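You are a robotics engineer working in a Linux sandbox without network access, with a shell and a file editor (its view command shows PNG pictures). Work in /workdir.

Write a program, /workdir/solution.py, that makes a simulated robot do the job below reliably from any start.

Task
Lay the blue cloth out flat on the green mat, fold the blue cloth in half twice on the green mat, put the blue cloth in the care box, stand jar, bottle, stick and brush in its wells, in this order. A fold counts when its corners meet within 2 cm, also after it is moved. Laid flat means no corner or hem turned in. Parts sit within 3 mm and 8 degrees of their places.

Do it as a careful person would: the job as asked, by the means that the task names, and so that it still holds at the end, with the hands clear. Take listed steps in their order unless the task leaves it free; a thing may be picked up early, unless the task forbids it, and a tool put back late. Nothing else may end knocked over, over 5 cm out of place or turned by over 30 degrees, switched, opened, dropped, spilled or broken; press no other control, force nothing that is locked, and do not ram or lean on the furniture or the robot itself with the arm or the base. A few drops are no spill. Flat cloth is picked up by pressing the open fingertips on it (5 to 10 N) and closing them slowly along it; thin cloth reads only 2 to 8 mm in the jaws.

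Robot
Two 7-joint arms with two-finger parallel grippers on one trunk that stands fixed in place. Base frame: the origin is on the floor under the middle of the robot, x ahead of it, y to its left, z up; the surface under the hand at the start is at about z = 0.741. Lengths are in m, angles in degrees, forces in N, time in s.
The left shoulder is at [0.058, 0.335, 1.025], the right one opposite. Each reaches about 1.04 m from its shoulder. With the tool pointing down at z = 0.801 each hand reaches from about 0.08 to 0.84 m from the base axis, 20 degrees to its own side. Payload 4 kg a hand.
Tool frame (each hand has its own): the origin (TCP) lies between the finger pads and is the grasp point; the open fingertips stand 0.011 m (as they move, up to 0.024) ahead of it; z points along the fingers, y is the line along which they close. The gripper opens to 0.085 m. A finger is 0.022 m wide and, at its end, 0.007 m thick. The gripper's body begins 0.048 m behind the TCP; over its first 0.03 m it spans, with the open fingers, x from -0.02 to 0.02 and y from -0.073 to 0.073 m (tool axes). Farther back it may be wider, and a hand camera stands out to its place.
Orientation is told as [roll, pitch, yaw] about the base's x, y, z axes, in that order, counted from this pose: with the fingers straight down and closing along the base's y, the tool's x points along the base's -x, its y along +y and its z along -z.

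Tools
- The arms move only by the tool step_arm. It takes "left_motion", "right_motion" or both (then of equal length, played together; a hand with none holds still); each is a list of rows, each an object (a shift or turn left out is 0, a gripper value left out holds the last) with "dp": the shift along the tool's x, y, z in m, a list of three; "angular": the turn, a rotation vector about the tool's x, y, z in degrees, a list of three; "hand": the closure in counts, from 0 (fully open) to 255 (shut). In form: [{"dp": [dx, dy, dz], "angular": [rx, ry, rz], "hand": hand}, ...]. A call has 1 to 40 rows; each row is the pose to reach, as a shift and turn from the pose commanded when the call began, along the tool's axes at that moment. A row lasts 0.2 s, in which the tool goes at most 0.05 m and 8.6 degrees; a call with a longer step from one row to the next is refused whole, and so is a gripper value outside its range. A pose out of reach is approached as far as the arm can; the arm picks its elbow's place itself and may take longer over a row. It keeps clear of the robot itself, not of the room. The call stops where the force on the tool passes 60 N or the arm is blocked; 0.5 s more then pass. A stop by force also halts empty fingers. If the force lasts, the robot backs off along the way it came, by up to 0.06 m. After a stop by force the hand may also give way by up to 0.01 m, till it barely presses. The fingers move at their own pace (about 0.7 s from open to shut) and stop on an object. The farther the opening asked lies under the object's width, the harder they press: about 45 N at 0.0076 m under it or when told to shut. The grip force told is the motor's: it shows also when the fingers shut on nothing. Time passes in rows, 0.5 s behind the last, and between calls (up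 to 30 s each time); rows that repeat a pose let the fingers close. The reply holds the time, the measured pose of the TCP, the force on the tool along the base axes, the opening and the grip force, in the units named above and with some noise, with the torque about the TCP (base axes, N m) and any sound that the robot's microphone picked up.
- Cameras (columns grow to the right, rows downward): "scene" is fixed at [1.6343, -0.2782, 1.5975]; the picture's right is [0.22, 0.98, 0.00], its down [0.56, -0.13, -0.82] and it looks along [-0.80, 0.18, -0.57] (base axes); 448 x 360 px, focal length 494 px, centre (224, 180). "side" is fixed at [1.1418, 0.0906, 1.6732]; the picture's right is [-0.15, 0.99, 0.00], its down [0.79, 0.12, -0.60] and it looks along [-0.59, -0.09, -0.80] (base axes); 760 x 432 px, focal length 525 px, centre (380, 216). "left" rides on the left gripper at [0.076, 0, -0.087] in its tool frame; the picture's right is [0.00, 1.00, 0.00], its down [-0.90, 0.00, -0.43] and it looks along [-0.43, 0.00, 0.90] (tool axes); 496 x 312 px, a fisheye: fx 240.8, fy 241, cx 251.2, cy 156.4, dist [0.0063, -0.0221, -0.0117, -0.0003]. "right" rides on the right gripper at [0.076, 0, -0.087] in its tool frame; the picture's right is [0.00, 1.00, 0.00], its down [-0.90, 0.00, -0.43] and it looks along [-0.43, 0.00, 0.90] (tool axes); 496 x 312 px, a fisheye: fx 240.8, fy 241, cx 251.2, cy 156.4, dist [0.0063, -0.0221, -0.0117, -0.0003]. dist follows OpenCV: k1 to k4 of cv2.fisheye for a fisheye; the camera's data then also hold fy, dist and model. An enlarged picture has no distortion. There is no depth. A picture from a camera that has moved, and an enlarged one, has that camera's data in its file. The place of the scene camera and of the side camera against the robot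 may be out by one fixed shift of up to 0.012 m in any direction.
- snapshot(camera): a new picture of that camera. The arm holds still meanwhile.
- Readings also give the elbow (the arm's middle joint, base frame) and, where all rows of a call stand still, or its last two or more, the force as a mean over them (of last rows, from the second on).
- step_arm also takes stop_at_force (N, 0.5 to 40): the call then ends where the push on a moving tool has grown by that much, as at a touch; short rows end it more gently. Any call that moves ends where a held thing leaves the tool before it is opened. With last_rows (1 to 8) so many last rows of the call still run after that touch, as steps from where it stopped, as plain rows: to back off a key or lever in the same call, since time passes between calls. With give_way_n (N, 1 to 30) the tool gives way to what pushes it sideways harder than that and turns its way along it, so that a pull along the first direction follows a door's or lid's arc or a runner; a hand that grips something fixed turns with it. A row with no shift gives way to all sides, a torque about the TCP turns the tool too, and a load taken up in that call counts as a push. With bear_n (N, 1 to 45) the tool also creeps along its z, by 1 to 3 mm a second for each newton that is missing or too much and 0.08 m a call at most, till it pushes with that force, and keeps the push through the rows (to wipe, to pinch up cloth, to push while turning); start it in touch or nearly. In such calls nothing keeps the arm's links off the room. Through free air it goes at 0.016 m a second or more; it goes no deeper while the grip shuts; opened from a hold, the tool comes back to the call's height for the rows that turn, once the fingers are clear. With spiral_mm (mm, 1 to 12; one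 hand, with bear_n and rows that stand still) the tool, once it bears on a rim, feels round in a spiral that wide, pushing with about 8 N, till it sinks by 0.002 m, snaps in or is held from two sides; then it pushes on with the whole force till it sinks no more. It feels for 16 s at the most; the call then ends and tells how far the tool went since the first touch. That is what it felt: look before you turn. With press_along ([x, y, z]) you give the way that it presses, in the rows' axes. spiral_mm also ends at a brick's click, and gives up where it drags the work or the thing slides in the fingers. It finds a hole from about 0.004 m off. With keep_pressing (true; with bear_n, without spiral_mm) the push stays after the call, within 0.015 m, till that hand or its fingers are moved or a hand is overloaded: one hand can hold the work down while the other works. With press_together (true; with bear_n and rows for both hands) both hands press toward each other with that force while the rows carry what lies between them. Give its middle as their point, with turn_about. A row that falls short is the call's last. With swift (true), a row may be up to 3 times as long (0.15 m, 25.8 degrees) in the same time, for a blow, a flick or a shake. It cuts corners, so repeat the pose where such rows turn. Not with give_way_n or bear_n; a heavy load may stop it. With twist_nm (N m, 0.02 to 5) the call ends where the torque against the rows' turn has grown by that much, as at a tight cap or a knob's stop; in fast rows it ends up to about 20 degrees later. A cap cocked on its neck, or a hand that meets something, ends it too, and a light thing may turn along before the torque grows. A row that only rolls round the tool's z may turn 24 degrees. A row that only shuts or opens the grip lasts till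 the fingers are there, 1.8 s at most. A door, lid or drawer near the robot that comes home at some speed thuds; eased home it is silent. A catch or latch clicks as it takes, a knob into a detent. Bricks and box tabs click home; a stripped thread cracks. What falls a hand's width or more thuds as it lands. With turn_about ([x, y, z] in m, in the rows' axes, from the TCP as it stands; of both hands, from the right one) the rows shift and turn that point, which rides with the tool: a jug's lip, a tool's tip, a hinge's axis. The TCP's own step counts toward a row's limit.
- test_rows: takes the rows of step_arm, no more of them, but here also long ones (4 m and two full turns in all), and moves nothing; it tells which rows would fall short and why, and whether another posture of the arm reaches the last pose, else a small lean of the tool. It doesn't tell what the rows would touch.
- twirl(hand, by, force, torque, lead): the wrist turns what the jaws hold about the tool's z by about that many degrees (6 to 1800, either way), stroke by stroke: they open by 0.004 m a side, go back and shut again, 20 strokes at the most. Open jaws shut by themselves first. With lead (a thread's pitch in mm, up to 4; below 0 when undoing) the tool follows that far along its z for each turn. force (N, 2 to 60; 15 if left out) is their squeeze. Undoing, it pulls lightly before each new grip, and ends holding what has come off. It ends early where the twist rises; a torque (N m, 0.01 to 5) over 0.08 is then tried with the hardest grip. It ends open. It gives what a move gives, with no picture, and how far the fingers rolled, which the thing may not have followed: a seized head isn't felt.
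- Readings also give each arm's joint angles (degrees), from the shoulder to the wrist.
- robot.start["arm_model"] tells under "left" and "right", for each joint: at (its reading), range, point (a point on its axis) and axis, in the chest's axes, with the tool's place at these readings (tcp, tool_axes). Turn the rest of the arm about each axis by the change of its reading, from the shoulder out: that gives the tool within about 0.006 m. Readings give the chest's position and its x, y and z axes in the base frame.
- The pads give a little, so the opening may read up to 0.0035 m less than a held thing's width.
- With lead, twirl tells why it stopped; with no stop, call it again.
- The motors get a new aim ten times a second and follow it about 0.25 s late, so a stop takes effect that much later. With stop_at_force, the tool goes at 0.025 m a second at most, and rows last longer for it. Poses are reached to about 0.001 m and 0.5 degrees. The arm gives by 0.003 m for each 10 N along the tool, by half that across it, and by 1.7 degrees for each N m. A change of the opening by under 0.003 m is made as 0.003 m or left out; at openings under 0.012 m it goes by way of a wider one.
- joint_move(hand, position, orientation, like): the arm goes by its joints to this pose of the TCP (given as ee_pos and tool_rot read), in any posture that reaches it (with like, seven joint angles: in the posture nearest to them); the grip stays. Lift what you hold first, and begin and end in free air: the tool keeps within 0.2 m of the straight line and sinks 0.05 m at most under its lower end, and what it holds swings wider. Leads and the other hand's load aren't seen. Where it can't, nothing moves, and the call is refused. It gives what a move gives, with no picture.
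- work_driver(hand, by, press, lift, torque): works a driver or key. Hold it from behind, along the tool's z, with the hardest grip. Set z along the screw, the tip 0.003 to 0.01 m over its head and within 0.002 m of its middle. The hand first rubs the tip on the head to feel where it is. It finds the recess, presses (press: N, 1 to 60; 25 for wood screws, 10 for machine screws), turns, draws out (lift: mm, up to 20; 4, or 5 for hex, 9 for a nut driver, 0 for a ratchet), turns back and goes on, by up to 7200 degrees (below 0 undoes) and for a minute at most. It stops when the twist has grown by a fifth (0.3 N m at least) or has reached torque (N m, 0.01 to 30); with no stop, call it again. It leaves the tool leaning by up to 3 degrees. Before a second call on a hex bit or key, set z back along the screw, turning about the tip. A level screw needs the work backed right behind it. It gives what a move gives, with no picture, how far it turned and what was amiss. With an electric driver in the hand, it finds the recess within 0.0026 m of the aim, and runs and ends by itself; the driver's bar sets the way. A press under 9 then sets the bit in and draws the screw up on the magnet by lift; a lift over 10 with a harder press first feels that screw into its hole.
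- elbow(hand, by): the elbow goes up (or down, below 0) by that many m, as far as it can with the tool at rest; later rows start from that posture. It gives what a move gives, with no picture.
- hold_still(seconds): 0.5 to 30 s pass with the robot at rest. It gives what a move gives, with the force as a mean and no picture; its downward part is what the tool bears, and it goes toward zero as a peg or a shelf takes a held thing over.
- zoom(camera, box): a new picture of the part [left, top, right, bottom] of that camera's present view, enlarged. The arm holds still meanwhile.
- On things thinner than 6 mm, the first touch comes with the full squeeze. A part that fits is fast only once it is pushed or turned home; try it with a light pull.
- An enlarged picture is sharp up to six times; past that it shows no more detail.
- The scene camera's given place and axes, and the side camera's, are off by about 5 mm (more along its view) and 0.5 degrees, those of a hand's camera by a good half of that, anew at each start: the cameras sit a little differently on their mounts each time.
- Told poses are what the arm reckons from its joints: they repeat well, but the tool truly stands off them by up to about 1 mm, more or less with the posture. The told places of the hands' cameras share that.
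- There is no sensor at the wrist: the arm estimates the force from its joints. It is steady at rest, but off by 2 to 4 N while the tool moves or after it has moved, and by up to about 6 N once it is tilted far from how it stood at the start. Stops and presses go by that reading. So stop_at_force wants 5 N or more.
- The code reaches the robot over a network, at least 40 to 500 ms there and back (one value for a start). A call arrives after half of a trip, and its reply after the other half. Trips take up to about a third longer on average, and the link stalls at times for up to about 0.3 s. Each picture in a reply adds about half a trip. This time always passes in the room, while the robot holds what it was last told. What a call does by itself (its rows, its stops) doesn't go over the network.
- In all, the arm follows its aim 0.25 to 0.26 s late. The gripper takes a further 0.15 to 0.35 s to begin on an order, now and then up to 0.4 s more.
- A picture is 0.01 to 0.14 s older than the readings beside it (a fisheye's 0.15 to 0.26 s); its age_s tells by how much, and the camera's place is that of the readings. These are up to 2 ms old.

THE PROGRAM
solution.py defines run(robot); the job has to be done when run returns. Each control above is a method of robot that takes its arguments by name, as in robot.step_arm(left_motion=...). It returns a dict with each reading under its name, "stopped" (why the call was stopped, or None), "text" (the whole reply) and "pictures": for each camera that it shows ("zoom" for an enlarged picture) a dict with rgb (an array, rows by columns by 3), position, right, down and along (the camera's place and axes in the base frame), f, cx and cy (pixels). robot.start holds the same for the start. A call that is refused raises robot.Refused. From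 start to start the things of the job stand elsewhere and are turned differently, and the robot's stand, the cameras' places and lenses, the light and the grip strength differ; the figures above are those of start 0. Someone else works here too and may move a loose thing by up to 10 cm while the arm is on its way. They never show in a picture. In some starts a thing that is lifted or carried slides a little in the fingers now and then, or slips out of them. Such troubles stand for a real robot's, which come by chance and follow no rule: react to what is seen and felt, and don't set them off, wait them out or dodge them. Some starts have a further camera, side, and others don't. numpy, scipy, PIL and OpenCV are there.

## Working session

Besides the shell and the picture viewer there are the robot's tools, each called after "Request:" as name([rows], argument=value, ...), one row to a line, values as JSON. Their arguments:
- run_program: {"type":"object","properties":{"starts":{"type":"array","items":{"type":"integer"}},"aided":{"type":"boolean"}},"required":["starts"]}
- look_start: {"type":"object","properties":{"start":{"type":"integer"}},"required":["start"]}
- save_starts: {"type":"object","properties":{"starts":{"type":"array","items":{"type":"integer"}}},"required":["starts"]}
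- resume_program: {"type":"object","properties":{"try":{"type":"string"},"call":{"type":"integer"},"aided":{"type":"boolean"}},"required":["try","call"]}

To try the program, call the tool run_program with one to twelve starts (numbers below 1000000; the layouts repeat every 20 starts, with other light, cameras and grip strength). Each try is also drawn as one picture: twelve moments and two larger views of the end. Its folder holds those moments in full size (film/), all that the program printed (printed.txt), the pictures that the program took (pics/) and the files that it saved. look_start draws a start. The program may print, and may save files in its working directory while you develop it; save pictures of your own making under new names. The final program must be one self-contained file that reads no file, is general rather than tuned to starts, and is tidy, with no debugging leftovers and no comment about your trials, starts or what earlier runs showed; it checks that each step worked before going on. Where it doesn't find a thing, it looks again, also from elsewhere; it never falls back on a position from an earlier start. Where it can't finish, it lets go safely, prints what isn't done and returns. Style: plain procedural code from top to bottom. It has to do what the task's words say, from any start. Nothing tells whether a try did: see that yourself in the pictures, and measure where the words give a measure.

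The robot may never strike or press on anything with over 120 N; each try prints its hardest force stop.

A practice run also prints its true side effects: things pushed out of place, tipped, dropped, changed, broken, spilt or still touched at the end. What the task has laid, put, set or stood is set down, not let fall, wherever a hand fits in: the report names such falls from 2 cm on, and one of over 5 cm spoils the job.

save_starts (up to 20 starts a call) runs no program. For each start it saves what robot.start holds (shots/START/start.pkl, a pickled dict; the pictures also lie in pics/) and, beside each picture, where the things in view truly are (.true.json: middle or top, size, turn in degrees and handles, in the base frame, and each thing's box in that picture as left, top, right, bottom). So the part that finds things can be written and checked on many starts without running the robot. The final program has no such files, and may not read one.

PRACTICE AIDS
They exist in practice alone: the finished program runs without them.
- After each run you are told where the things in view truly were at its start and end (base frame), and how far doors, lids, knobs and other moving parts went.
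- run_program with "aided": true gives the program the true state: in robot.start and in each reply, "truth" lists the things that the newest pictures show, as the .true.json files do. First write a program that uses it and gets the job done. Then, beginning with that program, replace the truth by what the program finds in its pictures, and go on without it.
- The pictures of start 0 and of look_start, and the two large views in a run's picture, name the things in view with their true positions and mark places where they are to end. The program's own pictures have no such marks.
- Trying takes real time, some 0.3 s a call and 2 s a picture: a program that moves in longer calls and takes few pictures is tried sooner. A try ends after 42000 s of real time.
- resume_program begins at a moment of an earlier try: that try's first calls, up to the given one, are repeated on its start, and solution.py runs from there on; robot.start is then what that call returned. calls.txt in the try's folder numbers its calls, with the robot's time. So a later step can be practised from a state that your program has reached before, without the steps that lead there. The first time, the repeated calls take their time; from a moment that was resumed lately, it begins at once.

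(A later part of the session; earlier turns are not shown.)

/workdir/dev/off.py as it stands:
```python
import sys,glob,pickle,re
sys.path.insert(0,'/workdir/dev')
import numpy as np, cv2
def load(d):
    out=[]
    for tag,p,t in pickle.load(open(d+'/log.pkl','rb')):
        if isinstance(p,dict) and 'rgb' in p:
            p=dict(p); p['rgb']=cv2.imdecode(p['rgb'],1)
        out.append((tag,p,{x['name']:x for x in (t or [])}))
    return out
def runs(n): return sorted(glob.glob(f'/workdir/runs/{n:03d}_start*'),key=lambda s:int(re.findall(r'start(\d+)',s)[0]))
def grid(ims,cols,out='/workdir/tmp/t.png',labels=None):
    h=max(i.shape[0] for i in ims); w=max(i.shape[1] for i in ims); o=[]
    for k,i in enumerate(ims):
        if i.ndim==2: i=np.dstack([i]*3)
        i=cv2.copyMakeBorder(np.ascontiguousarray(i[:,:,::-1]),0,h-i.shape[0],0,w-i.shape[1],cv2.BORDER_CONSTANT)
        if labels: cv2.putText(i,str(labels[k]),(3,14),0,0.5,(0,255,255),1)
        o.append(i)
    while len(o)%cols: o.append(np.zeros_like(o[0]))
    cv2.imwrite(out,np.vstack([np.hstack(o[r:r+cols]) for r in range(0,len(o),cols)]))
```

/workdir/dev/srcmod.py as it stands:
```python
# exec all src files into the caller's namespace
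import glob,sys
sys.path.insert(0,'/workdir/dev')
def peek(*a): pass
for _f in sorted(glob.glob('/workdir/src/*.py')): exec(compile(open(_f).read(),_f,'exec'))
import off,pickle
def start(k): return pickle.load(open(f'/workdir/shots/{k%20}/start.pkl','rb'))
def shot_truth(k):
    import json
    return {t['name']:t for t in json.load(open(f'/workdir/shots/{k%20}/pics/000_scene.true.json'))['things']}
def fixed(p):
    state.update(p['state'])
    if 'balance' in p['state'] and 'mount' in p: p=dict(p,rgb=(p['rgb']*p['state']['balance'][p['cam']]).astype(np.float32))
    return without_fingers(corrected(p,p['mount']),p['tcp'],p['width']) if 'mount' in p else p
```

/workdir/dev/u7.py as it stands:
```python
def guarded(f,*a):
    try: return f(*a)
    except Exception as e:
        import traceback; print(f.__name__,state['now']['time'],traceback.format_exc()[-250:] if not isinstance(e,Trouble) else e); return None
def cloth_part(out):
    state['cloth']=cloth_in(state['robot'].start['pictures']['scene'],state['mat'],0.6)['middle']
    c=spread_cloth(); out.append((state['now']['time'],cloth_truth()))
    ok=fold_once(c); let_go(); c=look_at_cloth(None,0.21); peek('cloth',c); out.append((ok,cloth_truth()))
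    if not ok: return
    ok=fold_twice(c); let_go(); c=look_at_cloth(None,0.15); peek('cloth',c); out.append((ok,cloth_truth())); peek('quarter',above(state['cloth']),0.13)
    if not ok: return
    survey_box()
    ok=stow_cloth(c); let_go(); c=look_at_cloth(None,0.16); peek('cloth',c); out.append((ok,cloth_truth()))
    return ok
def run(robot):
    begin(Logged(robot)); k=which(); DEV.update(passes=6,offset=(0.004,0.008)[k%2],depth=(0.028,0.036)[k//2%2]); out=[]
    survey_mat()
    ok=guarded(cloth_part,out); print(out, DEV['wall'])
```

Request:
run_program(starts=[0,1,2,3,4,7,9,10,12,15,17,18], aided=true)

```text
start 0: the program ran to its end; ended at 281 s after 136 calls; force stops 0; side effects: none; picture: runs/023_start0/film.png
truly, at the start (base frame, m): blue cloth middle [0.78, 0.292, 0.759], its own corners [[0.661, 0.288, 0.741], [0.763, 0.268, 0.741], [0.91, 0.366, 0.741], [0.758, 0.218, 0.741]], 27% lying open; green mat top [0.61, 0.0, 0.741], turned -90.0 degrees; care box top [0.615, -0.345, 0.746], turned -90.0 degrees; polish jar middle [0.505, 0.228, 0.764], turned 25.0 degrees; dip bottle middle [0.521, 0.35, 0.777], turned 100.0 degrees; rouge stick middle [0.405, 0.465, 0.769], turned -119.0 degrees; dusting brush middle [0.518, 0.285, 0.777], turned -69.0 degrees; walnut care box middle [0.58, -0.345, 0.755], turned -90.0 degrees
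truly, at the end (base frame, m): blue cloth middle [0.649, -0.315, 0.764], its own corners [[0.64, -0.428, 0.747], [0.694, -0.371, 0.747], [0.684, -0.238, 0.741], [0.748, -0.247, 0.749]], 29% lying open; green mat top [0.61, 0.0, 0.741], turned -90.0 degrees; care box top [0.615, -0.345, 0.746], turned -90.0 degrees; polish jar middle [0.505, 0.228, 0.764], turned 25.0 degrees; dip bottle middle [0.521, 0.35, 0.777], turned 100.0 degrees; rouge stick middle [0.405, 0.465, 0.769], turned -119.0 degrees; dusting brush middle [0.518, 0.285, 0.777], turned -69.0 degrees; walnut care box middle [0.58, -0.345, 0.755], turned -90.0 degrees
[(166.3, (0.99, [311, 450, 317, 310, 437, 316])), (True, (0.51, [311, 319, 1, 9, 310, 318])), (True, (0.32, [65, 121, 189, 59, 124, 76])), (True, (0.29, [79, 195, 211, 134, 135, 65]))] (0.144, 230.9)

start 1: the program ran to its end; ended at 268 s after 106 calls; force stops 0; side effects: none; picture: runs/023_start1/film.png
truly, at the start (base frame, m): blue cloth middle [0.753, 0.34, 0.758], its own corners [[0.637, 0.357, 0.741], [0.737, 0.341, 0.741], [0.877, 0.406, 0.741], [0.726, 0.272, 0.741]], 26% lying open; green mat top [0.61, 0.05, 0.741], turned -90.0 degrees; care box top [0.615, -0.295, 0.746], turned -90.0 degrees; polish jar middle [0.519, 0.359, 0.763], turned 53.0 degrees; dip bottle middle [0.66, 0.492, 0.777], turned -113.0 degrees; rouge stick middle [0.456, 0.497, 0.769], turned 116.0 degrees; dusting brush middle [0.512, 0.42, 0.777], turned 12.0 degrees; walnut care box middle [0.58, -0.295, 0.755], turned -90.0 degrees
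truly, at the end (base frame, m): blue cloth middle [0.594, 0.034, 0.743], its own corners [[0.439, 0.195, 0.748], [0.433, -0.119, 0.743], [0.748, -0.127, 0.742], [0.751, 0.189, 0.747]], 99% lying open; green mat top [0.61, 0.05, 0.741], turned -90.0 degrees; care box top [0.615, -0.295, 0.746], turned -90.0 degrees; polish jar middle [0.519, 0.359, 0.763], turned 53.0 degrees; dip bottle middle [0.66, 0.492, 0.777], turned -113.0 degrees; rouge stick middle [0.456, 0.497, 0.769], turned 116.0 degrees; dusting brush middle [0.512, 0.42, 0.777], turned 12.0 degrees; walnut care box middle [0.58, -0.295, 0.755], turned -90.0 degrees
cloth_part 267.9 the cloth could not be laid flat
[] (0.177, 49.0)

start 2: the program ran to its end; ended at 287 s after 118 calls; force stops 0; side effects: none; picture: runs/023_start2/film.png
truly, at the start (base frame, m): blue cloth middle [0.689, 0.198, 0.759], its own corners [[0.575, 0.231, 0.741], [0.663, 0.201, 0.74], [0.843, 0.229, 0.741], [0.653, 0.122, 0.741]], 28% lying open; green mat top [0.56, -0.1, 0.741], turned -90.0 degrees; care box top [0.565, -0.445, 0.746], turned -90.0 degrees; polish jar middle [0.515, 0.188, 0.763], turned 91.0 degrees; dip bottle middle [0.401, 0.339, 0.777], turned 24.0 degrees; rouge stick middle [0.5, 0.245, 0.769], turned 130.0 degrees; dusting brush middle [0.446, 0.227, 0.777], turned -143.0 degrees
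truly, at the end (base frame, m): blue cloth middle [0.578, -0.062, 0.743], its own corners [[0.454, 0.058, 0.742], [0.717, 0.078, 0.742], [0.738, -0.214, 0.742], [0.426, -0.217, 0.743]], 94% lying open; green mat top [0.56, -0.1, 0.741], turned -90.0 degrees; care box top [0.565, -0.445, 0.746], turned -90.0 degrees; polish jar middle [0.515, 0.188, 0.763], turned 91.0 degrees; dip bottle middle [0.401, 0.339, 0.777], turned 24.0 degrees; rouge stick middle [0.5, 0.245, 0.769], turned 130.0 degrees; dusting brush middle [0.446, 0.227, 0.777], turned -143.0 degrees; walnut care box middle [0.53, -0.445, 0.755], turned -90.0 degrees
cloth_part 287.5 the cloth could not be laid flat
[] (0.266, 232.6)

start 3: the program ran to its end; ended at 269 s after 105 calls; force stops 0; side effects: none; picture: runs/023_start3/film.png
truly, at the start (base frame, m): blue cloth middle [0.662, 0.196, 0.76], its own corners [[0.535, 0.237, 0.743], [0.641, 0.211, 0.741], [0.783, 0.225, 0.741], [0.626, 0.105, 0.742]], 28% lying open; green mat top [0.56, -0.05, 0.741], turned -90.0 degrees; care box top [0.565, -0.395, 0.746], turned -90.0 degrees; polish jar middle [0.419, 0.383, 0.763], turned 174.0 degrees; dip bottle middle [0.533, 0.378, 0.777], turned 17.0 degrees; rouge stick middle [0.445, 0.229, 0.769], turned 25.0 degrees; dusting brush middle [0.377, 0.237, 0.777], turned -53.0 degrees; walnut care box middle [0.53, -0.395, 0.755], turned -90.0 degrees
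truly, at the end (base frame, m): blue cloth middle [0.584, -0.006, 0.744], its own corners [[0.735, 0.157, 0.742], [0.736, -0.154, 0.75], [0.427, -0.162, 0.742], [0.452, 0.097, 0.742]], 92% lying open; green mat top [0.56, -0.05, 0.741], turned -90.0 degrees; care box top [0.565, -0.395, 0.746], turned -90.0 degrees; polish jar middle [0.419, 0.383, 0.763], turned 174.0 degrees; dip bottle middle [0.533, 0.378, 0.777], turned 17.0 degrees; rouge stick middle [0.445, 0.229, 0.769], turned 25.0 degrees; dusting brush middle [0.377, 0.237, 0.777], turned -53.0 degrees; walnut care box middle [0.53, -0.395, 0.755], turned -90.0 degrees
cloth_part 268.5 the cloth could not be laid flat
[] (0.237, 167.3)

start 4: the program ran to its end; ended at 149 s after 74 calls; force stops 0; side effects: none; picture: runs/023_start4/film.png
truly, at the start (base frame, m): blue cloth middle [0.75, 0.194, 0.758], its own corners [[0.632, 0.23, 0.741], [0.715, 0.162, 0.741], [0.896, 0.226, 0.741], [0.72, 0.146, 0.741]], 27% lying open; green mat top [0.61, -0.1, 0.741], turned -90.0 degrees; care box top [0.615, -0.445, 0.746], turned -90.0 degrees; polish jar middle [0.516, 0.341, 0.763], turned 37.0 degrees; dip bottle middle [0.445, 0.187, 0.777], turned -8.0 degrees; rouge stick middle [0.426, 0.27, 0.769], turned -152.0 degrees; dusting brush middle [0.559, 0.205, 0.777], turned 16.0 degrees; walnut care box middle [0.58, -0.445, 0.755], turned -90.0 degrees
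truly, at the end (base frame, m): blue cloth middle [0.583, -0.08, 0.743], its own corners [[0.654, -0.24, 0.742], [0.655, 0.076, 0.742], [0.654, 0.076, 0.748], [0.65, -0.234, 0.746]], 51% lying open; green mat top [0.61, -0.1, 0.741], turned -90.0 degrees; care box top [0.615, -0.445, 0.746], turned -90.0 degrees; polish jar middle [0.516, 0.341, 0.763], turned 37.0 degrees; dip bottle middle [0.445, 0.187, 0.777], turned -8.0 degrees; rouge stick middle [0.426, 0.27, 0.769], turned -152.0 degrees; dusting brush middle [0.559, 0.205, 0.777], turned 16.0 degrees; walnut care box middle [0.58, -0.445, 0.755], turned -90.0 degrees
  ! 149.1 cloth_part/fold_twice stopped in row 4 (left hand): the held thing left the tool; the comman 
           ~~~~~~~~~~~~^^
Refused: row 1 steps farther than a row can; nothing moved

[(109.2, (0.98, [307, 437, 303, 315, 436, 309])), (True, (0.51, [316, 317, 8, 6, 310, 311]))] (0.3, 138.9)

start 7: the program ran to its end; ended at 226 s after 114 calls; force stops 0; side effects: none; picture: runs/023_start7/film.png
truly, at the start (base frame, m): blue cloth middle [0.707, 0.236, 0.76], its own corners [[0.594, 0.257, 0.741], [0.676, 0.227, 0.74], [0.841, 0.278, 0.741], [0.679, 0.177, 0.741]], 24% lying open; green mat top [0.61, -0.05, 0.741], turned -90.0 degrees; care box top [0.615, -0.395, 0.746], turned -90.0 degrees; polish jar middle [0.455, 0.283, 0.763], turned -108.0 degrees; dip bottle middle [0.606, 0.359, 0.777], turned -47.0 degrees; rouge stick middle [0.669, 0.375, 0.769], turned -21.0 degrees; dusting brush middle [0.575, 0.298, 0.777], turned 87.0 degrees; walnut care box middle [0.58, -0.395, 0.755], turned -90.0 degrees
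truly, at the end (base frame, m): blue cloth middle [0.629, -0.398, 0.756], its own corners [[0.684, -0.41, 0.747], [0.713, -0.483, 0.747], [0.711, -0.481, 0.748], [0.643, -0.436, 0.747]], 25% lying open; green mat top [0.61, -0.05, 0.741], turned -90.0 degrees; care box top [0.615, -0.395, 0.746], turned -90.0 degrees; polish jar middle [0.455, 0.283, 0.763], turned -108.0 degrees; dip bottle middle [0.606, 0.359, 0.777], turned -47.0 degrees; rouge stick middle [0.669, 0.375, 0.769], turned -21.0 degrees; dusting brush middle [0.575, 0.298, 0.777], turned 87.0 degrees; walnut care box middle [0.58, -0.395, 0.755], turned -90.0 degrees
[(110.8, (0.99, [319, 441, 311, 314, 445, 308])), (True, (0.49, [319, 313, 7, 6, 316, 310])), (True, (0.27, [56, 54, 51, 5, 55, 50])), (True, (0.25, [79, 76, 49, 3, 84, 82]))] (0.23, 175.6)

start 9: the program ran to its end; ended at 283 s after 131 calls; force stops 0; side effects: none; picture: runs/023_start9/film.png
truly, at the start (base frame, m): blue cloth middle [0.734, 0.141, 0.758], its own corners [[0.625, 0.186, 0.741], [0.713, 0.167, 0.74], [0.871, 0.123, 0.741], [0.707, 0.061, 0.743]], 24% lying open; green mat top [0.61, -0.15, 0.741], turned -90.0 degrees; care box top [0.615, -0.495, 0.746], turned -90.0 degrees; polish jar middle [0.52, 0.123, 0.763], turned -129.0 degrees; dip bottle middle [0.481, 0.258, 0.777], turned 50.0 degrees; rouge stick middle [0.434, 0.146, 0.769], turned 85.0 degrees; dusting brush middle [0.629, 0.244, 0.777], turned 178.0 degrees
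truly, at the end (base frame, m): blue cloth middle [0.632, -0.498, 0.753], its own corners [[0.654, -0.549, 0.747], [0.675, -0.559, 0.747], [0.704, -0.564, 0.748], [0.696, -0.574, 0.768]], 23% lying open; green mat top [0.61, -0.15, 0.741], turned -90.0 degrees; care box top [0.615, -0.495, 0.746], turned -90.0 degrees; polish jar middle [0.52, 0.123, 0.763], turned -129.0 degrees; dip bottle middle [0.481, 0.258, 0.777], turned 50.0 degrees; rouge stick middle [0.434, 0.146, 0.769], turned 85.0 degrees; dusting brush middle [0.629, 0.244, 0.777], turned 178.0 degrees; walnut care box middle [0.58, -0.495, 0.755], turned -90.0 degrees
[(163.6, (1.0, [297, 422, 294, 317, 441, 316])), (True, (0.5, [33, 305, 297, 317, 310, 9])), (True, (0.25, [30, 56, 43, 26, 31, 38])), (True, (0.23, [23, 52, 53, 29, 33, 24]))] (0.31, 151.2)

start 10: the program ran to its end; ended at 283 s after 125 calls; force stops 0; side effects: none; picture: runs/023_start10/film.png
truly, at the start (base frame, m): blue cloth middle [0.833, 0.165, 0.76], its own corners [[0.727, 0.224, 0.741], [0.81, 0.17, 0.741], [0.972, 0.124, 0.741], [0.776, 0.123, 0.741]], 28% lying open; green mat top [0.71, -0.1, 0.741], turned -90.0 degrees; care box top [0.715, -0.445, 0.746], turned -90.0 degrees; polish jar middle [0.667, 0.325, 0.763], turned 136.0 degrees; dip bottle middle [0.539, 0.364, 0.777], turned -157.0 degrees; rouge stick middle [0.6, 0.279, 0.769], turned -126.0 degrees; dusting brush middle [0.598, 0.155, 0.777], turned 33.0 degrees; walnut care box middle [0.68, -0.445, 0.755], turned -90.0 degrees
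truly, at the end (base frame, m): blue cloth middle [0.748, -0.377, 0.763], its own corners [[0.804, -0.257, 0.742], [0.771, -0.509, 0.747], [0.738, -0.462, 0.747], [0.724, -0.235, 0.742]], 28% lying open; green mat top [0.71, -0.1, 0.741], turned -90.0 degrees; care box top [0.715, -0.445, 0.746], turned -90.0 degrees; polish jar middle [0.667, 0.325, 0.763], turned 136.0 degrees; dip bottle middle [0.539, 0.364, 0.777], turned -157.0 degrees; rouge stick middle [0.6, 0.279, 0.769], turned -126.0 degrees; dusting brush middle [0.598, 0.155, 0.777], turned 33.0 degrees; walnut care box middle [0.68, -0.445, 0.755], turned -90.0 degrees
[(146.4, (0.98, [308, 443, 314, 302, 430, 310])), (True, (0.49, [14, 318, 318, 306, 306, 4])), (True, (0.3, [112, 171, 99, 62, 126, 157])), (True, (0.28, [254, 215, 83, 57, 278, 227]))] (0.27, 240.3)

start 12: the program ran to its end; ended at 257 s after 101 calls; force stops 0; side effects: none; picture: runs/023_start12/film.png
truly, at the start (base frame, m): blue cloth middle [0.713, 0.323, 0.759], its own corners [[0.598, 0.373, 0.741], [0.691, 0.337, 0.74], [0.861, 0.322, 0.741], [0.672, 0.295, 0.741]], 27% lying open; green mat top [0.61, 0.0, 0.741], turned -90.0 degrees; care box top [0.615, -0.345, 0.746], turned -90.0 degrees; polish jar middle [0.488, 0.265, 0.763], turned -58.0 degrees; dip bottle middle [0.478, 0.441, 0.777], turned 162.0 degrees; rouge stick middle [0.429, 0.347, 0.769], turned -129.0 degrees; dusting brush middle [0.505, 0.332, 0.777], turned -176.0 degrees; walnut care box middle [0.58, -0.345, 0.755], turned -90.0 degrees
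truly, at the end (base frame, m): blue cloth middle [0.582, 0.005, 0.744], its own corners [[0.428, -0.156, 0.742], [0.416, 0.143, 0.747], [0.731, 0.172, 0.743], [0.74, -0.141, 0.757]], 95% lying open; green mat top [0.61, 0.0, 0.741], turned -90.0 degrees; care box top [0.615, -0.345, 0.746], turned -90.0 degrees; polish jar middle [0.488, 0.265, 0.763], turned -58.0 degrees; dip bottle middle [0.478, 0.441, 0.777], turned 162.0 degrees; rouge stick middle [0.429, 0.347, 0.769], turned -129.0 degrees; dusting brush middle [0.505, 0.332, 0.777], turned -176.0 degrees; walnut care box middle [0.58, -0.345, 0.755], turned -90.0 degrees
  ! 143.9 pinch/land None ['row 9 (row 9: the arm would meet the other arm; short by 0.063 m and 1.0 degrees)']
  ! 162.4 pinch/lift stopped in row 2 (right hand): the held thing left the tool; the comma 
cloth_part 256.6 the cloth could not be laid flat
[] (0.232, 20.4)

start 15: the program ran to its end; ended at 300 s after 140 calls; force stops 0; side effects: none; picture: runs/023_start15/film.png
truly, at the start (base frame, m): blue cloth middle [0.669, 0.289, 0.757], its own corners [[0.546, 0.298, 0.741], [0.644, 0.286, 0.741], [0.816, 0.35, 0.741], [0.64, 0.222, 0.741]], 27% lying open; green mat top [0.51, 0.0, 0.741], turned -90.0 degrees; care box top [0.515, -0.345, 0.746], turned -90.0 degrees; polish jar middle [0.366, 0.422, 0.763], turned 30.0 degrees; dip bottle middle [0.473, 0.307, 0.777], turned -124.0 degrees; rouge stick middle [0.308, 0.346, 0.769], turned -153.0 degrees; dusting brush middle [0.321, 0.244, 0.777], turned -41.0 degrees
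truly, at the end (base frame, m): blue cloth middle [0.56, -0.3, 0.761], its own corners [[0.568, -0.439, 0.762], [0.542, -0.407, 0.749], [0.596, -0.18, 0.742], [0.664, -0.201, 0.744]], 37% lying open; green mat top [0.51, 0.0, 0.741], turned -90.0 degrees; care box top [0.515, -0.345, 0.746], turned -90.0 degrees; polish jar middle [0.366, 0.422, 0.763], turned 30.0 degrees; dip bottle middle [0.473, 0.307, 0.777], turned -124.0 degrees; rouge stick middle [0.308, 0.346, 0.769], turned -153.0 degrees; dusting brush middle [0.321, 0.244, 0.777], turned -41.0 degrees; walnut care box middle [0.48, -0.345, 0.755], turned -90.0 degrees
[(173.5, (0.98, [303, 439, 307, 312, 438, 317])), (True, (0.53, [307, 316, 17, 12, 310, 319])), (True, (0.3, [60, 81, 80, 118, 136, 59])), (True, (0.37, [43, 261, 257, 233, 239, 71]))] (0.185, 246.4)

start 17: the program ran to its end; ended at 205 s after 83 calls; force stops 0; side effects: none; picture: runs/023_start17/film.png
truly, at the start (base frame, m): blue cloth middle [0.613, 0.265, 0.759], its own corners [[0.501, 0.291, 0.741], [0.598, 0.26, 0.741], [0.76, 0.239, 0.741], [0.581, 0.205, 0.742]], 25% lying open; green mat top [0.51, 0.0, 0.741], turned -90.0 degrees; care box top [0.515, -0.345, 0.746], turned -90.0 degrees; polish jar middle [0.437, 0.299, 0.763], turned 124.0 degrees; dip bottle middle [0.368, 0.442, 0.777], turned 24.0 degrees; rouge stick middle [0.33, 0.316, 0.769], turned -4.0 degrees; dusting brush middle [0.459, 0.394, 0.777], turned 49.0 degrees; walnut care box middle [0.48, -0.345, 0.755], turned -90.0 degrees
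truly, at the end (base frame, m): blue cloth middle [0.541, -0.003, 0.742], its own corners [[0.698, 0.156, 0.745], [0.698, -0.156, 0.742], [0.385, -0.164, 0.742], [0.382, 0.151, 0.749]], 100% lying open; green mat top [0.51, 0.0, 0.741], turned -90.0 degrees; care box top [0.515, -0.345, 0.746], turned -90.0 degrees; polish jar middle [0.437, 0.299, 0.763], turned 124.0 degrees; dip bottle middle [0.368, 0.442, 0.777], turned 24.0 degrees; rouge stick middle [0.33, 0.316, 0.769], turned -4.0 degrees; dusting brush middle [0.459, 0.394, 0.777], turned 49.0 degrees; walnut care box middle [0.48, -0.345, 0.755], turned -90.0 degrees
  ! 156.9 pinch/land None ['row 9 (row 9: the arm would meet the other arm; short by 0.029 m and 1.0 degrees)']
  ! 165.0 pinch/land None ['row 9 (row 9: the arm would meet the other arm; short by 0.038 m and 4.0 degrees)']
cloth_part 205.2 the cloth could not be laid flat
[] (0.233, 59.5)

start 18: the program ran to its end; ended at 226 s after 114 calls; force stops 0; side effects: none; picture: runs/023_start18/film.png
truly, at the start (base frame, m): blue cloth middle [0.674, 0.253, 0.756], its own corners [[0.553, 0.274, 0.741], [0.65, 0.244, 0.741], [0.796, 0.306, 0.741], [0.668, 0.153, 0.741]], 27% lying open; green mat top [0.56, -0.1, 0.741], turned -90.0 degrees; care box top [0.565, -0.445, 0.746], turned -90.0 degrees; polish jar middle [0.523, 0.321, 0.763], turned 146.0 degrees; dip bottle middle [0.53, 0.16, 0.777], turned 143.0 degrees; rouge stick middle [0.449, 0.273, 0.769], turned 174.0 degrees; dusting brush middle [0.38, 0.194, 0.777], turned -115.0 degrees; walnut care box middle [0.53, -0.445, 0.755], turned -90.0 degrees
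truly, at the end (base frame, m): blue cloth middle [0.601, -0.415, 0.762], its own corners [[0.581, -0.289, 0.742], [0.734, -0.352, 0.751], [0.628, -0.53, 0.766], [0.633, -0.486, 0.747]], 34% lying open; green mat top [0.56, -0.1, 0.741], turned -90.0 degrees; care box top [0.565, -0.445, 0.746], turned -90.0 degrees; polish jar middle [0.523, 0.321, 0.763], turned 146.0 degrees; dip bottle middle [0.53, 0.16, 0.777], turned 143.0 degrees; rouge stick middle [0.449, 0.273, 0.769], turned 174.0 degrees; dusting brush middle [0.38, 0.194, 0.777], turned -115.0 degrees; walnut care box middle [0.53, -0.445, 0.755], turned -90.0 degrees
[(113.5, (1.0, [319, 446, 312, 315, 444, 313])), (True, (0.52, [319, 317, 4, 4, 316, 314])), (True, (0.28, [85, 86, 89, 116, 150, 50])), (True, (0.34, [166, 247, 204, 208, 168, 48]))] (0.295, 140.9)
```

```bash
cd /workdir; for s in 0 1 2 3 4 7 9 10 12 15 17 18; do echo == $s; grep -E "cloth|lifted|stow" runs/023_start$s/notes.txt | cut -c1-170; done; cat dev/show.py; cat dev/plans.py
```

```text
== 0
16.7 cloth (0.27, [104, 261, 120, 177, 50, 212]) sides [153, 159, 99, 177] gaps [40, 1, 28, 1] strays [73, 40, 93, 41]
56.7 cloth (0.71, [215, 383, 281, 258, 357, 302]) sides [297, 208, 202, 300] gaps [41, 3, 0, 2] strays [22, 107, 18, 93]
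76.5 cloth (0.83, [200, 366, 292, 307, 408, 304]) sides [352, 254, 260, 333] gaps [4, 46, 2, 38] strays [1, 75, 38, 149]
122.5 cloth (0.93, [311, 444, 289, 306, 415, 308]) sides [333, 286, 279, 317] gaps [8, 22, 9, 4] strays [5, 110, 11, 160]
166.3 cloth (0.99, [311, 450, 317, 310, 437, 316]) sides [310, 315, 320, 316] gaps [7, 4, 2, 2] strays [5, 1, 3, 2]
192.7 cloth (0.51, [311, 319, 1, 9, 310, 318]) sides [321, 159, 318, 158] gaps [4, 3, 3, 1] strays [2, 1, 3, 1]
217.8 lifted (0.0019, 6.6) (0.0016, 44.7)
238.6 cloth (0.32, [65, 121, 189, 59, 124, 76]) sides [195, 182, 192, 147] gaps [2, 22, 1, 25] strays [94, 110, 72, 59]
267.9 stow 0.0019
280.4 cloth (0.29, [79, 195, 211, 134, 135, 65]) sides [137, 199, 127, 191] gaps [22, 9, 17, 1] strays [61, 20, 52, 52]
== 1
24.1 cloth (0.26, [101, 245, 123, 154, 70, 202]) sides [159, 109, 206, 197] gaps [1, 24, 2, 67] strays [46, 84, 36, 82]
49.0 cloth (0.28, [108, 246, 122, 153, 73, 211]) sides [179, 138, 96, 182] gaps [42, 0, 16, 2] strays [121, 45, 68, 34]
63.5 cloth (0.3, [132, 256, 171, 150, 91, 221]) sides [191, 146, 97, 206] gaps [61, 5, 16, 6] strays [87, 42, 68, 34]
126.0 cloth (0.64, [113, 300, 287, 207, 312, 315]) sides [177, 240, 399, 256] gaps [1, 2, 51, 32] strays [94, 46, 2, 91]
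170.1 cloth (0.95, [305, 433, 310, 300, 435, 312]) sides [301, 321, 314, 304] gaps [7, 4, 6, 3] strays [1, 11, 3, 3]
220.0 cloth (0.91, [310, 439, 312, 310, 391, 244]) sides [342, 288, 274, 297] gaps [6, 26, 0, 4] strays [2, 110, 18, 158]
== 2
16.6 cloth (0.28, [93, 268, 134, 182, 80, 218]) sides [143, 89, 175, 162] gaps [1, 25, 7, 40] strays [53, 74, 44, 77]
46.6 cloth (0.63, [88, 307, 268, 248, 297, 283]) sides [276, 194, 208, 256] gaps [16, 3, 1, 4] strays [41, 101, 38, 104]
99.1 cloth (0.77, [302, 384, 287, 190, 316, 226]) sides [244, 328, 282, 258] gaps [6, 14, 28, 11] strays [53, 17, 78, 92]
140.9 cloth (0.88, [306, 431, 304, 214, 361, 304]) sides [333, 276, 269, 307] gaps [6, 28, 3, 3] strays [3, 102, 5, 155]
198.3 cloth (0.92, [284, 422, 305, 289, 419, 311]) sides [305, 292, 313, 307] gaps [2, 12, 1, 4] strays [4, 9, 8, 2]
244.6 cloth (0.94, [297, 407, 265, 297, 418, 308]) sides [311, 318, 317, 285] gaps [4, 5, 16, 1] strays [3, 3, 4, 70]
== 3
22.4 cloth (0.28, [109, 248, 160, 143, 107, 198]) sides [149, 120, 160, 182] gaps [2, 22, 14, 50] strays [53, 104, 61, 64]
57.5 cloth (0.75, [136, 321, 286, 305, 385, 291]) sides [370, 238, 203, 272] gaps [32, 34, 1, 4] strays [4, 94, 29, 104]
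92.3 cloth (0.93, [286, 432, 311, 251, 385, 313]) sides [303, 312, 309, 308] gaps [46, 2, 3, 7] strays [43, 2, 6, 44]
138.2 cloth (0.96, [306, 438, 316, 271, 417, 319]) sides [318, 318, 305, 312] gaps [2, 4, 2, 30] strays [3, 1, 20, 23]
181.0 cloth (0.91, [312, 443, 313, 302, 383, 247]) sides [342, 304, 271, 290] gaps [31, 8, 2, 1] strays [3, 158, 12, 105]
225.8 cloth (0.92, [313, 441, 313, 305, 390, 250]) sides [301, 272, 295, 340] gaps [7, 1, 1, 27] strays [157, 14, 109, 3]
== 4
20.1 cloth (0.27, [107, 264, 122, 192, 17, 193]) sides [179, 93, 182, 154] gaps [1, 13, 2, 41] strays [44, 106, 42, 115]
72.0 cloth (0.78, [290, 367, 226, 280, 405, 297]) sides [277, 311, 283, 249] gaps [1, 8, 18, 20] strays [91, 15, 29, 62]
109.2 cloth (0.98, [307, 437, 303, 315, 436, 309]) sides [305, 316, 314, 309] gaps [2, 3, 4, 4] strays [3, 3, 6, 5]
134.2 cloth (0.51, [316, 317, 8, 6, 310, 311]) sides [157, 309, 158, 318] gaps [3, 2, 1, 6] strays [2, 4, 1, 3]
== 7
16.6 cloth (0.24, [87, 248, 117, 173, 50, 191]) sides [159, 88, 179, 155] gaps [1, 27, 4, 44] strays [36, 90, 36, 77]
75.1 cloth (0.79, [314, 394, 252, 288, 402, 274]) sides [255, 286, 337, 242] gaps [4, 3, 24, 4] strays [34, 132, 5, 118]
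110.8 cloth (0.99, [319, 441, 311, 314, 445, 308]) sides [315, 321, 315, 310] gaps [2, 4, 3, 3] strays [2, 0, 3, 4]
135.8 cloth (0.49, [319, 313, 7, 6, 316, 310]) sides [319, 157, 319, 159] gaps [4, 3, 3, 3] strays [1, 1, 2, 1]
163.0 lifted (0.0021, 36.9) (0.0028, 37.0)
182.7 cloth (0.27, [56, 54, 51, 5, 55, 50]) sides [170, 149, 181, 164] gaps [8, 8, 9, 8] strays [5, 19, 5, 4]
212.8 stow 0.0024
226.0 cloth (0.25, [79, 76, 49, 3, 84, 82]) sides [177, 143, 162, 166] gaps [5, 12, 9, 6] strays [5, 16, 11, 3]
== 9
17.3 cloth (0.24, [90, 254, 150, 164, 106, 175]) sides [154, 71, 147, 111] gaps [1, 12, 1, 13] strays [41, 73, 49, 83]
79.9 cloth (0.7, [261, 325, 243, 241, 393, 275]) sides [295, 256, 208, 254] gaps [14, 24, 14, 11] strays [73, 105, 30, 99]
121.4 cloth (0.79, [247, 370, 243, 306, 395, 296]) sides [323, 256, 252, 282] gaps [13, 7, 16, 7] strays [5, 111, 23, 141]
163.6 cloth (1.0, [297, 422, 294, 317, 441, 316]) sides [311, 314, 319, 316] gaps [12, 4, 2, 3] strays [5, 1, 2, 7]
196.9 cloth (0.5, [33, 305, 297, 317, 310, 9]) sides [318, 157, 319, 159] gaps [3, 2, 3, 2] strays [1, 1, 2, 2]
224.3 lifted (0.0019, 29.8) (0.0019, 29.6)
243.0 cloth (0.25, [30, 56, 43, 26, 31, 38]) sides [180, 169, 147, 146] gaps [20, 6, 6, 1] strays [16, 3, 52, 31]
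271.4 stow 0.003
283.4 cloth (0.23, [23, 52, 53, 29, 33, 24]) sides [156, 147, 146, 173] gaps [5, 2, 1, 4] strays [3, 7, 56, 2]
== 10
21.3 cloth (0.28, [99, 265, 112, 168, 58, 196]) sides [249, 117, 141, 151] gaps [17, 25, 2, 18] strays [50, 105, 51, 143]
58.0 cloth (0.55, [97, 317, 294, 303, 355, 257]) sides [382, 188, 191, 239] gaps [24, 58, 2, 1] strays [3, 48, 23, 111]
103.2 cloth (0.86, [286, 408, 310, 277, 402, 274]) sides [278, 309, 280, 322] gaps [26, 1, 1, 18] strays [24, 4, 13, 15]
146.4 cloth (0.98, [308, 443, 314, 302, 430, 310]) sides [309, 312, 319, 314] gaps [6, 7, 4, 1] strays [2, 5, 4, 2]
179.7 cloth (0.49, [14, 318, 318, 306, 306, 4]) sides [322, 157, 316, 160] gaps [6, 3, 2, 3] strays [1, 1, 2, 1]
207.5 lifted (0.0019, 5.5) (0.0024, 3.9)
231.4 cloth (0.3, [112, 171, 99, 62, 126, 157]) sides [147, 173, 142, 179] gaps [3, 17, 12, 28] strays [62, 40, 34, 53]
266.4 stow 0.0017
283.0 cloth (0.28, [254, 215, 83, 57, 278, 227]) sides [110, 139, 147, 217] gaps [1, 2, 16, 22] strays [67, 25, 134, 11]
== 12
18.0 cloth (0.27, [100, 268, 108, 171, 46, 191]) sides [258, 86, 161, 157] gaps [15, 20, 8, 21] strays [41, 109, 44, 142]
90.6 cloth (0.73, [313, 388, 145, 308, 334, 287]) sides [230, 329, 349, 204] gaps [0, 11, 30, 13] strays [85, 125, 131, 73]
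139.1 cloth (0.92, [312, 444, 288, 316, 412, 296]) sides [296, 285, 310, 322] gaps [11, 1, 1, 4] strays [58, 8, 1, 2]
147.0 cloth (0.92, [312, 444, 288, 316, 412, 296]) sides [297, 281, 310, 324] gaps [13, 1, 1, 4] strays [76, 115, 1, 2]
170.6 cloth (0.88, [309, 437, 296, 299, 413, 297]) sides [304, 286, 292, 314] gaps [8, 2, 7, 2] strays [8, 5, 13, 2]
215.8 cloth (0.94, [316, 446, 297, 314, 417, 295]) sides [299, 293, 300, 323] gaps [8, 2, 3, 3] strays [6, 13, 6, 2]
== 15
17.6 cloth (0.27, [99, 275, 121, 184, 64, 218]) sides [140, 153, 99, 157] gaps [27, 1, 25, 4] strays [77, 40, 95, 43]
48.1 cloth (0.64, [142, 352, 297, 244, 318, 294]) sides [279, 165, 205, 298] gaps [38, 3, 1, 3] strays [15, 96, 13, 105]
87.6 cloth (0.7, [168, 376, 258, 248, 277, 276]) sides [247, 317, 301, 235] gaps [2, 46, 2, 15] strays [68, 3, 141, 17]
130.1 cloth (0.93, [282, 389, 256, 305, 424, 312]) sides [311, 296, 300, 319] gaps [7, 2, 31, 4] strays [3, 27, 25, 2]
173.5 cloth (0.98, [303, 439, 307, 312, 438, 317]) sides [306, 317, 321, 319] gaps [2, 8, 2, 4] strays [6, 4, 2, 3]
206.4 cloth (0.53, [307, 316, 17, 12, 310, 319]) sides [158, 315, 158, 320] gaps [4, 4, 1, 4] strays [1, 3, 1, 2]
233.6 lifted (0.002, 16.7) (0.002, 42.9)
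256.0 cloth (0.3, [60, 81, 80, 118, 136, 59]) sides [142, 198, 143, 191] gaps [12, 15, 10, 18] strays [43, 63, 50, 19]
284.1 stow 0.0023
299.9 cloth (0.37, [43, 261, 257, 233, 239, 71]) sides [177, 215, 182, 293] gaps [34, 6, 36, 20] strays [42, 26, 40, 27]
== 17
14.4 cloth (0.25, [102, 264, 117, 163, 58, 182]) sides [270, 92, 148, 135] gaps [17, 1, 6, 8] strays [57, 120, 44, 143]
71.5 cloth (0.69, [275, 319, 48, 293, 253, 271]) sides [242, 166, 282, 415] gaps [27, 2, 7, 78] strays [70, 89, 56, 130]
110.1 cloth (0.67, [262, 314, 37, 289, 252, 278]) sides [185, 296, 324, 214] gaps [1, 2, 40, 41] strays [18, 91, 59, 84]
152.4 cloth (0.96, [315, 444, 306, 305, 430, 310]) sides [314, 310, 314, 311] gaps [5, 2, 3, 4] strays [2, 14, 1, 3]
160.6 cloth (0.96, [315, 444, 306, 305, 430, 310]) sides [314, 310, 314, 311] gaps [5, 3, 3, 4] strays [3, 14, 1, 4]
167.7 cloth (0.96, [315, 444, 306, 305, 430, 310]) sides [315, 310, 314, 311] gaps [5, 2, 3, 4] strays [153, 15, 154, 3]
== 18
18.1 cloth (0.27, [102, 245, 167, 159, 93, 199]) sides [173, 111, 142, 141] gaps [3, 22, 4, 20] strays [46, 92, 35, 78]
71.9 cloth (0.83, [311, 420, 281, 288, 409, 291]) sides [267, 296, 319, 256] gaps [2, 8, 11, 11] strays [79, 141, 8, 118]
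113.5 cloth (1.0, [319, 446, 312, 315, 444, 313]) sides [311, 316, 318, 316] gaps [2, 2, 3, 2] strays [1, 2, 1, 2]
137.9 cloth (0.52, [319, 317, 4, 4, 316, 314]) sides [318, 159, 316, 159] gaps [3, 3, 2, 3] strays [1, 1, 1, 1]
163.4 lifted (0.0019, 32.6) (0.0019, 6.4)
182.9 cloth (0.28, [85, 86, 89, 116, 150, 50]) sides [138, 207, 214, 161] gaps [20, 3, 56, 2] strays [39, 42, 49, 76]
213.2 stow 0.0019
225.7 cloth (0.34, [166, 247, 204, 208, 168, 48]) sides [197, 162, 130, 248] gaps [37, 1, 3, 1] strays [59, 31, 110, 22]
import sys; sys.path.insert(0,'/workdir/dev')
from off import *
n=int(sys.argv[1]); w=int(sys.argv[2]); cols=int(sys.argv[3]); pat=sys.argv[4] if len(sys.argv)>4 else '.'; st=sys.argv[5].split(',') if len(sys.argv)>5 else None
ims=[];lab=[]
for d in runs(n):
    s=d.split('start')[-1]
    if st and s not in st: continue
    for i,(tag,p,t) in enumerate(load(d)):
        if re.search(pat,tag) and isinstance(p,dict) and 'rgb' in p:
            k=w/max(p['rgb'].shape[:2]); ims.append(cv2.resize(p['rgb'],None,fx=k,fy=k,interpolation=cv2.INTER_AREA)); lab.append(f'{s} {i} {tag}')
grid(ims,cols,labels=lab)
# python3 dev/plans.py RUN [starts] [regex] [half] [cols]: plan views of logged looks with true corners
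import sys,re; sys.path.insert(0,'/workdir/dev')
from srcmod import *
n=int(sys.argv[1]); st=sys.argv[2].split(',') if len(sys.argv)>2 and sys.argv[2]!='all' else None; pat=sys.argv[3] if len(sys.argv)>3 else 'look_at_cloth'
half=float(sys.argv[4]) if len(sys.argv)>4 else 0.25; cols=int(sys.argv[5]) if len(sys.argv)>5 else 8; W=min(1900//cols,400); ims=[]; lab=[]
for d in off.runs(n):
    s=d.split('start')[-1]
    if st and s not in st: continue
    for i,(tag,p,T) in enumerate(off.load(d)):
        if not(re.search(pat,tag) and isinstance(p,dict) and 'rgb' in p) or 'model' in p and p['model']=='fisheye' or p['cam'] not in HANDS: continue
        state['table']=p['state']['table']; p=corrected(p,p['mount']); c=np.array(T['blue cloth']['centre'][:2]) if 'blue cloth' in T else p['state']['cloth']
        im=plan(p,grid(c,half,2*half/W)).astype(np.uint8).copy()
        for k,P in enumerate(T.get('blue cloth',{}).get('own_corners',[])):
            u=(int((P[1]-c[1]+half)/(2*half/W)),int((P[0]-c[0]+half)/(2*half/W))); cv2.circle(im,u,2,(255,0,0) if P[2]<0.7455 else (255,255,0),-1)
        ims.append(im); lab.append(f"{s} #{i} t{p['time']:.0f}")
off.grid(ims,cols,labels=lab)
```

```bash
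cd /workdir && python3 dev/show.py 23 300 6 "nipped|lifted|hang|^laid|quarter" 7,18,15 && python3 -c "
from PIL import Image; print(Image.open('tmp/t.png').size)"
```

```text
(1800, 964)
```

View /workdir/tmp/t.png

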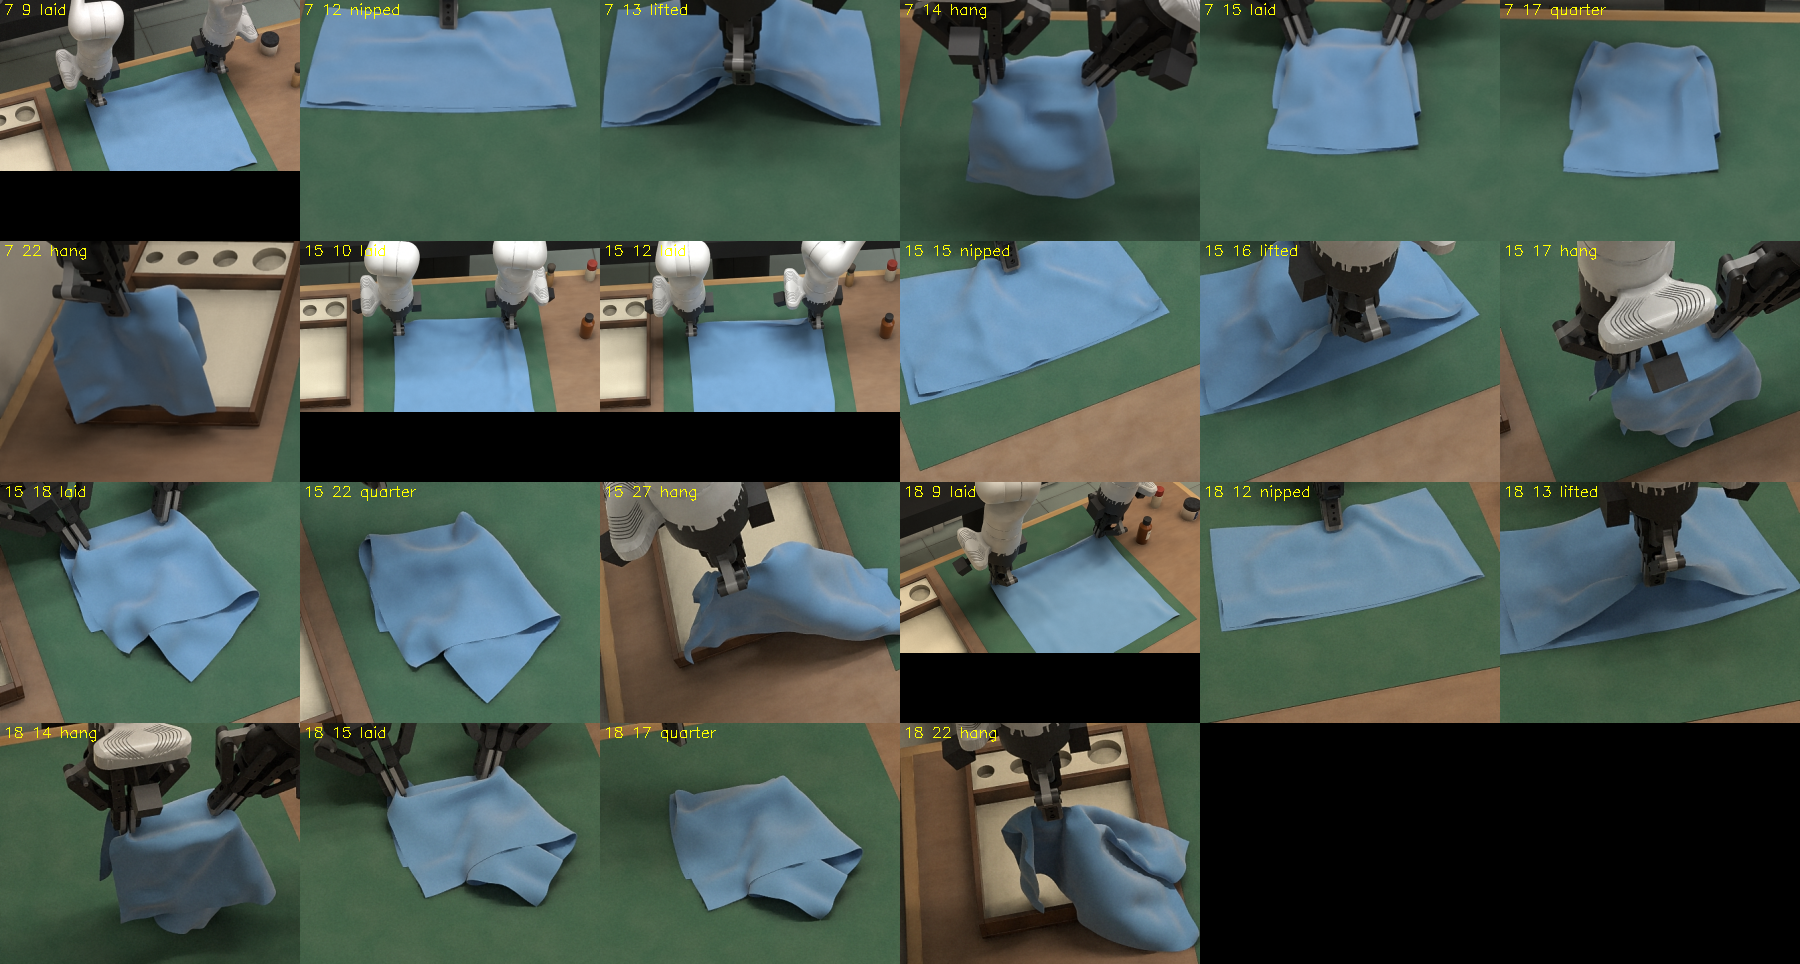

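```bash
cd /workdir && python3 dev/plans.py 23 1,2,3,12,17 look_at_cloth 0.24 7 && python3 -c "
from PIL import Image; print(Image.open('tmp/t.png').size)"; for s in 2 3 12; do grep -E "hem|pinch|taut" runs/023_start$s/notes.txt | tail -12 | cut -c1-120; echo; done
```

```text
(1911, 1638)
99.1 hem 1.3128 True -4.8229 0
114.8 pinch ('l', 0.0024, 6.5) ('r', 0.0021, 13.8)
120.5 taut 0.0044 0.2817 [1.0, -0.1, 0.1] 0.0024 0.0021
140.9 hem 1.6429 True -170.4334 0
171.7 pinch ('l', 0.0015, 35.3) ('r', 0.0021, 36.0)
178.6 taut 0.021 0.2593 [-0.5, -1.3, 1.5] 0.0021 0.0021
198.3 hem 1.7218 True -1.4212 0
217.2 pinch ('l', 0.0021, 35.9) ('r', 0.0027, 5.8)
224.2 taut 0.02 0.2769 [1.1, -4.3, -2.0] 0.0021 0.0027
244.6 hem 1.8221 True -177.1003 0
263.6 pinch ('l', 0.0021, 35.8) ('r', 0.0021, 35.9)
270.1 taut 0.026 0.2737 [0.8, -3.9, -0.3] 0.0021 0.0021

92.3 hem 1.8235 True 175.2715 0
109.9 pinch ('l', 0.0024, 4.0) ('r', 0.0024, 4.9)
116.2 taut 0.0129 0.2799 [-1.5, -2.6, 0.8] 0.0021 0.0024
138.2 hem 1.7817 True -3.3974 0
153.3 pinch ('l', 0.0021, 36.7) ('r', 0.0021, 36.8)
158.5 taut 0.0003 0.2816 [0.5, -0.1, -0.8] 0.0021 0.0021
181.0 hem 1.6799 True 98.1553 0
199.5 pinch ('l', 0.0024, 4.8) ('r', 0.0021, 36.3)
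202.8 taut 0.0009 0.2808 [-0.1, 0.7, -0.5] 0.0024 0.0021
225.8 hem 1.6891 True 173.5582 0
243.0 pinch ('l', 0.0024, 36.6) ('r', 0.0021, 36.5)
249.7 taut 0.0319 0.2511 [-1.3, -1.7, 1.2] 0.0024 0.0021

90.6 hem 1.7202 True 22.2354 0
110.9 pinch ('l', 0.0023, 5.1) ('r', 0.0023, 3.3)
117.0 taut 0.0254 0.2777 [1.4, -4.3, 0.0] 0.0023 0.0023
139.1 hem 1.8156 True -178.953 0
147.0 hem 1.8189 True 91.2723 1
164.0 pinch ('l', 0.002, 23.8) ('r', 0.0, 19.3)
170.6 hem 1.3907 True 92.0752 2
189.6 pinch ('l', 0.002, 24.0) ('r', 0.0023, 4.5)
194.7 taut 0.0171 0.267 [1.2, -2.5, 1.4] 0.002 0.0023
215.8 hem 1.8456 True 179.9789 0
234.0 pinch ('l', 0.0016, 23.5) ('r', 0.0023, 3.0)
238.9 taut -0.0012 0.2833 [0.0, -1.2, -0.4] 0.0016 0.0023
```

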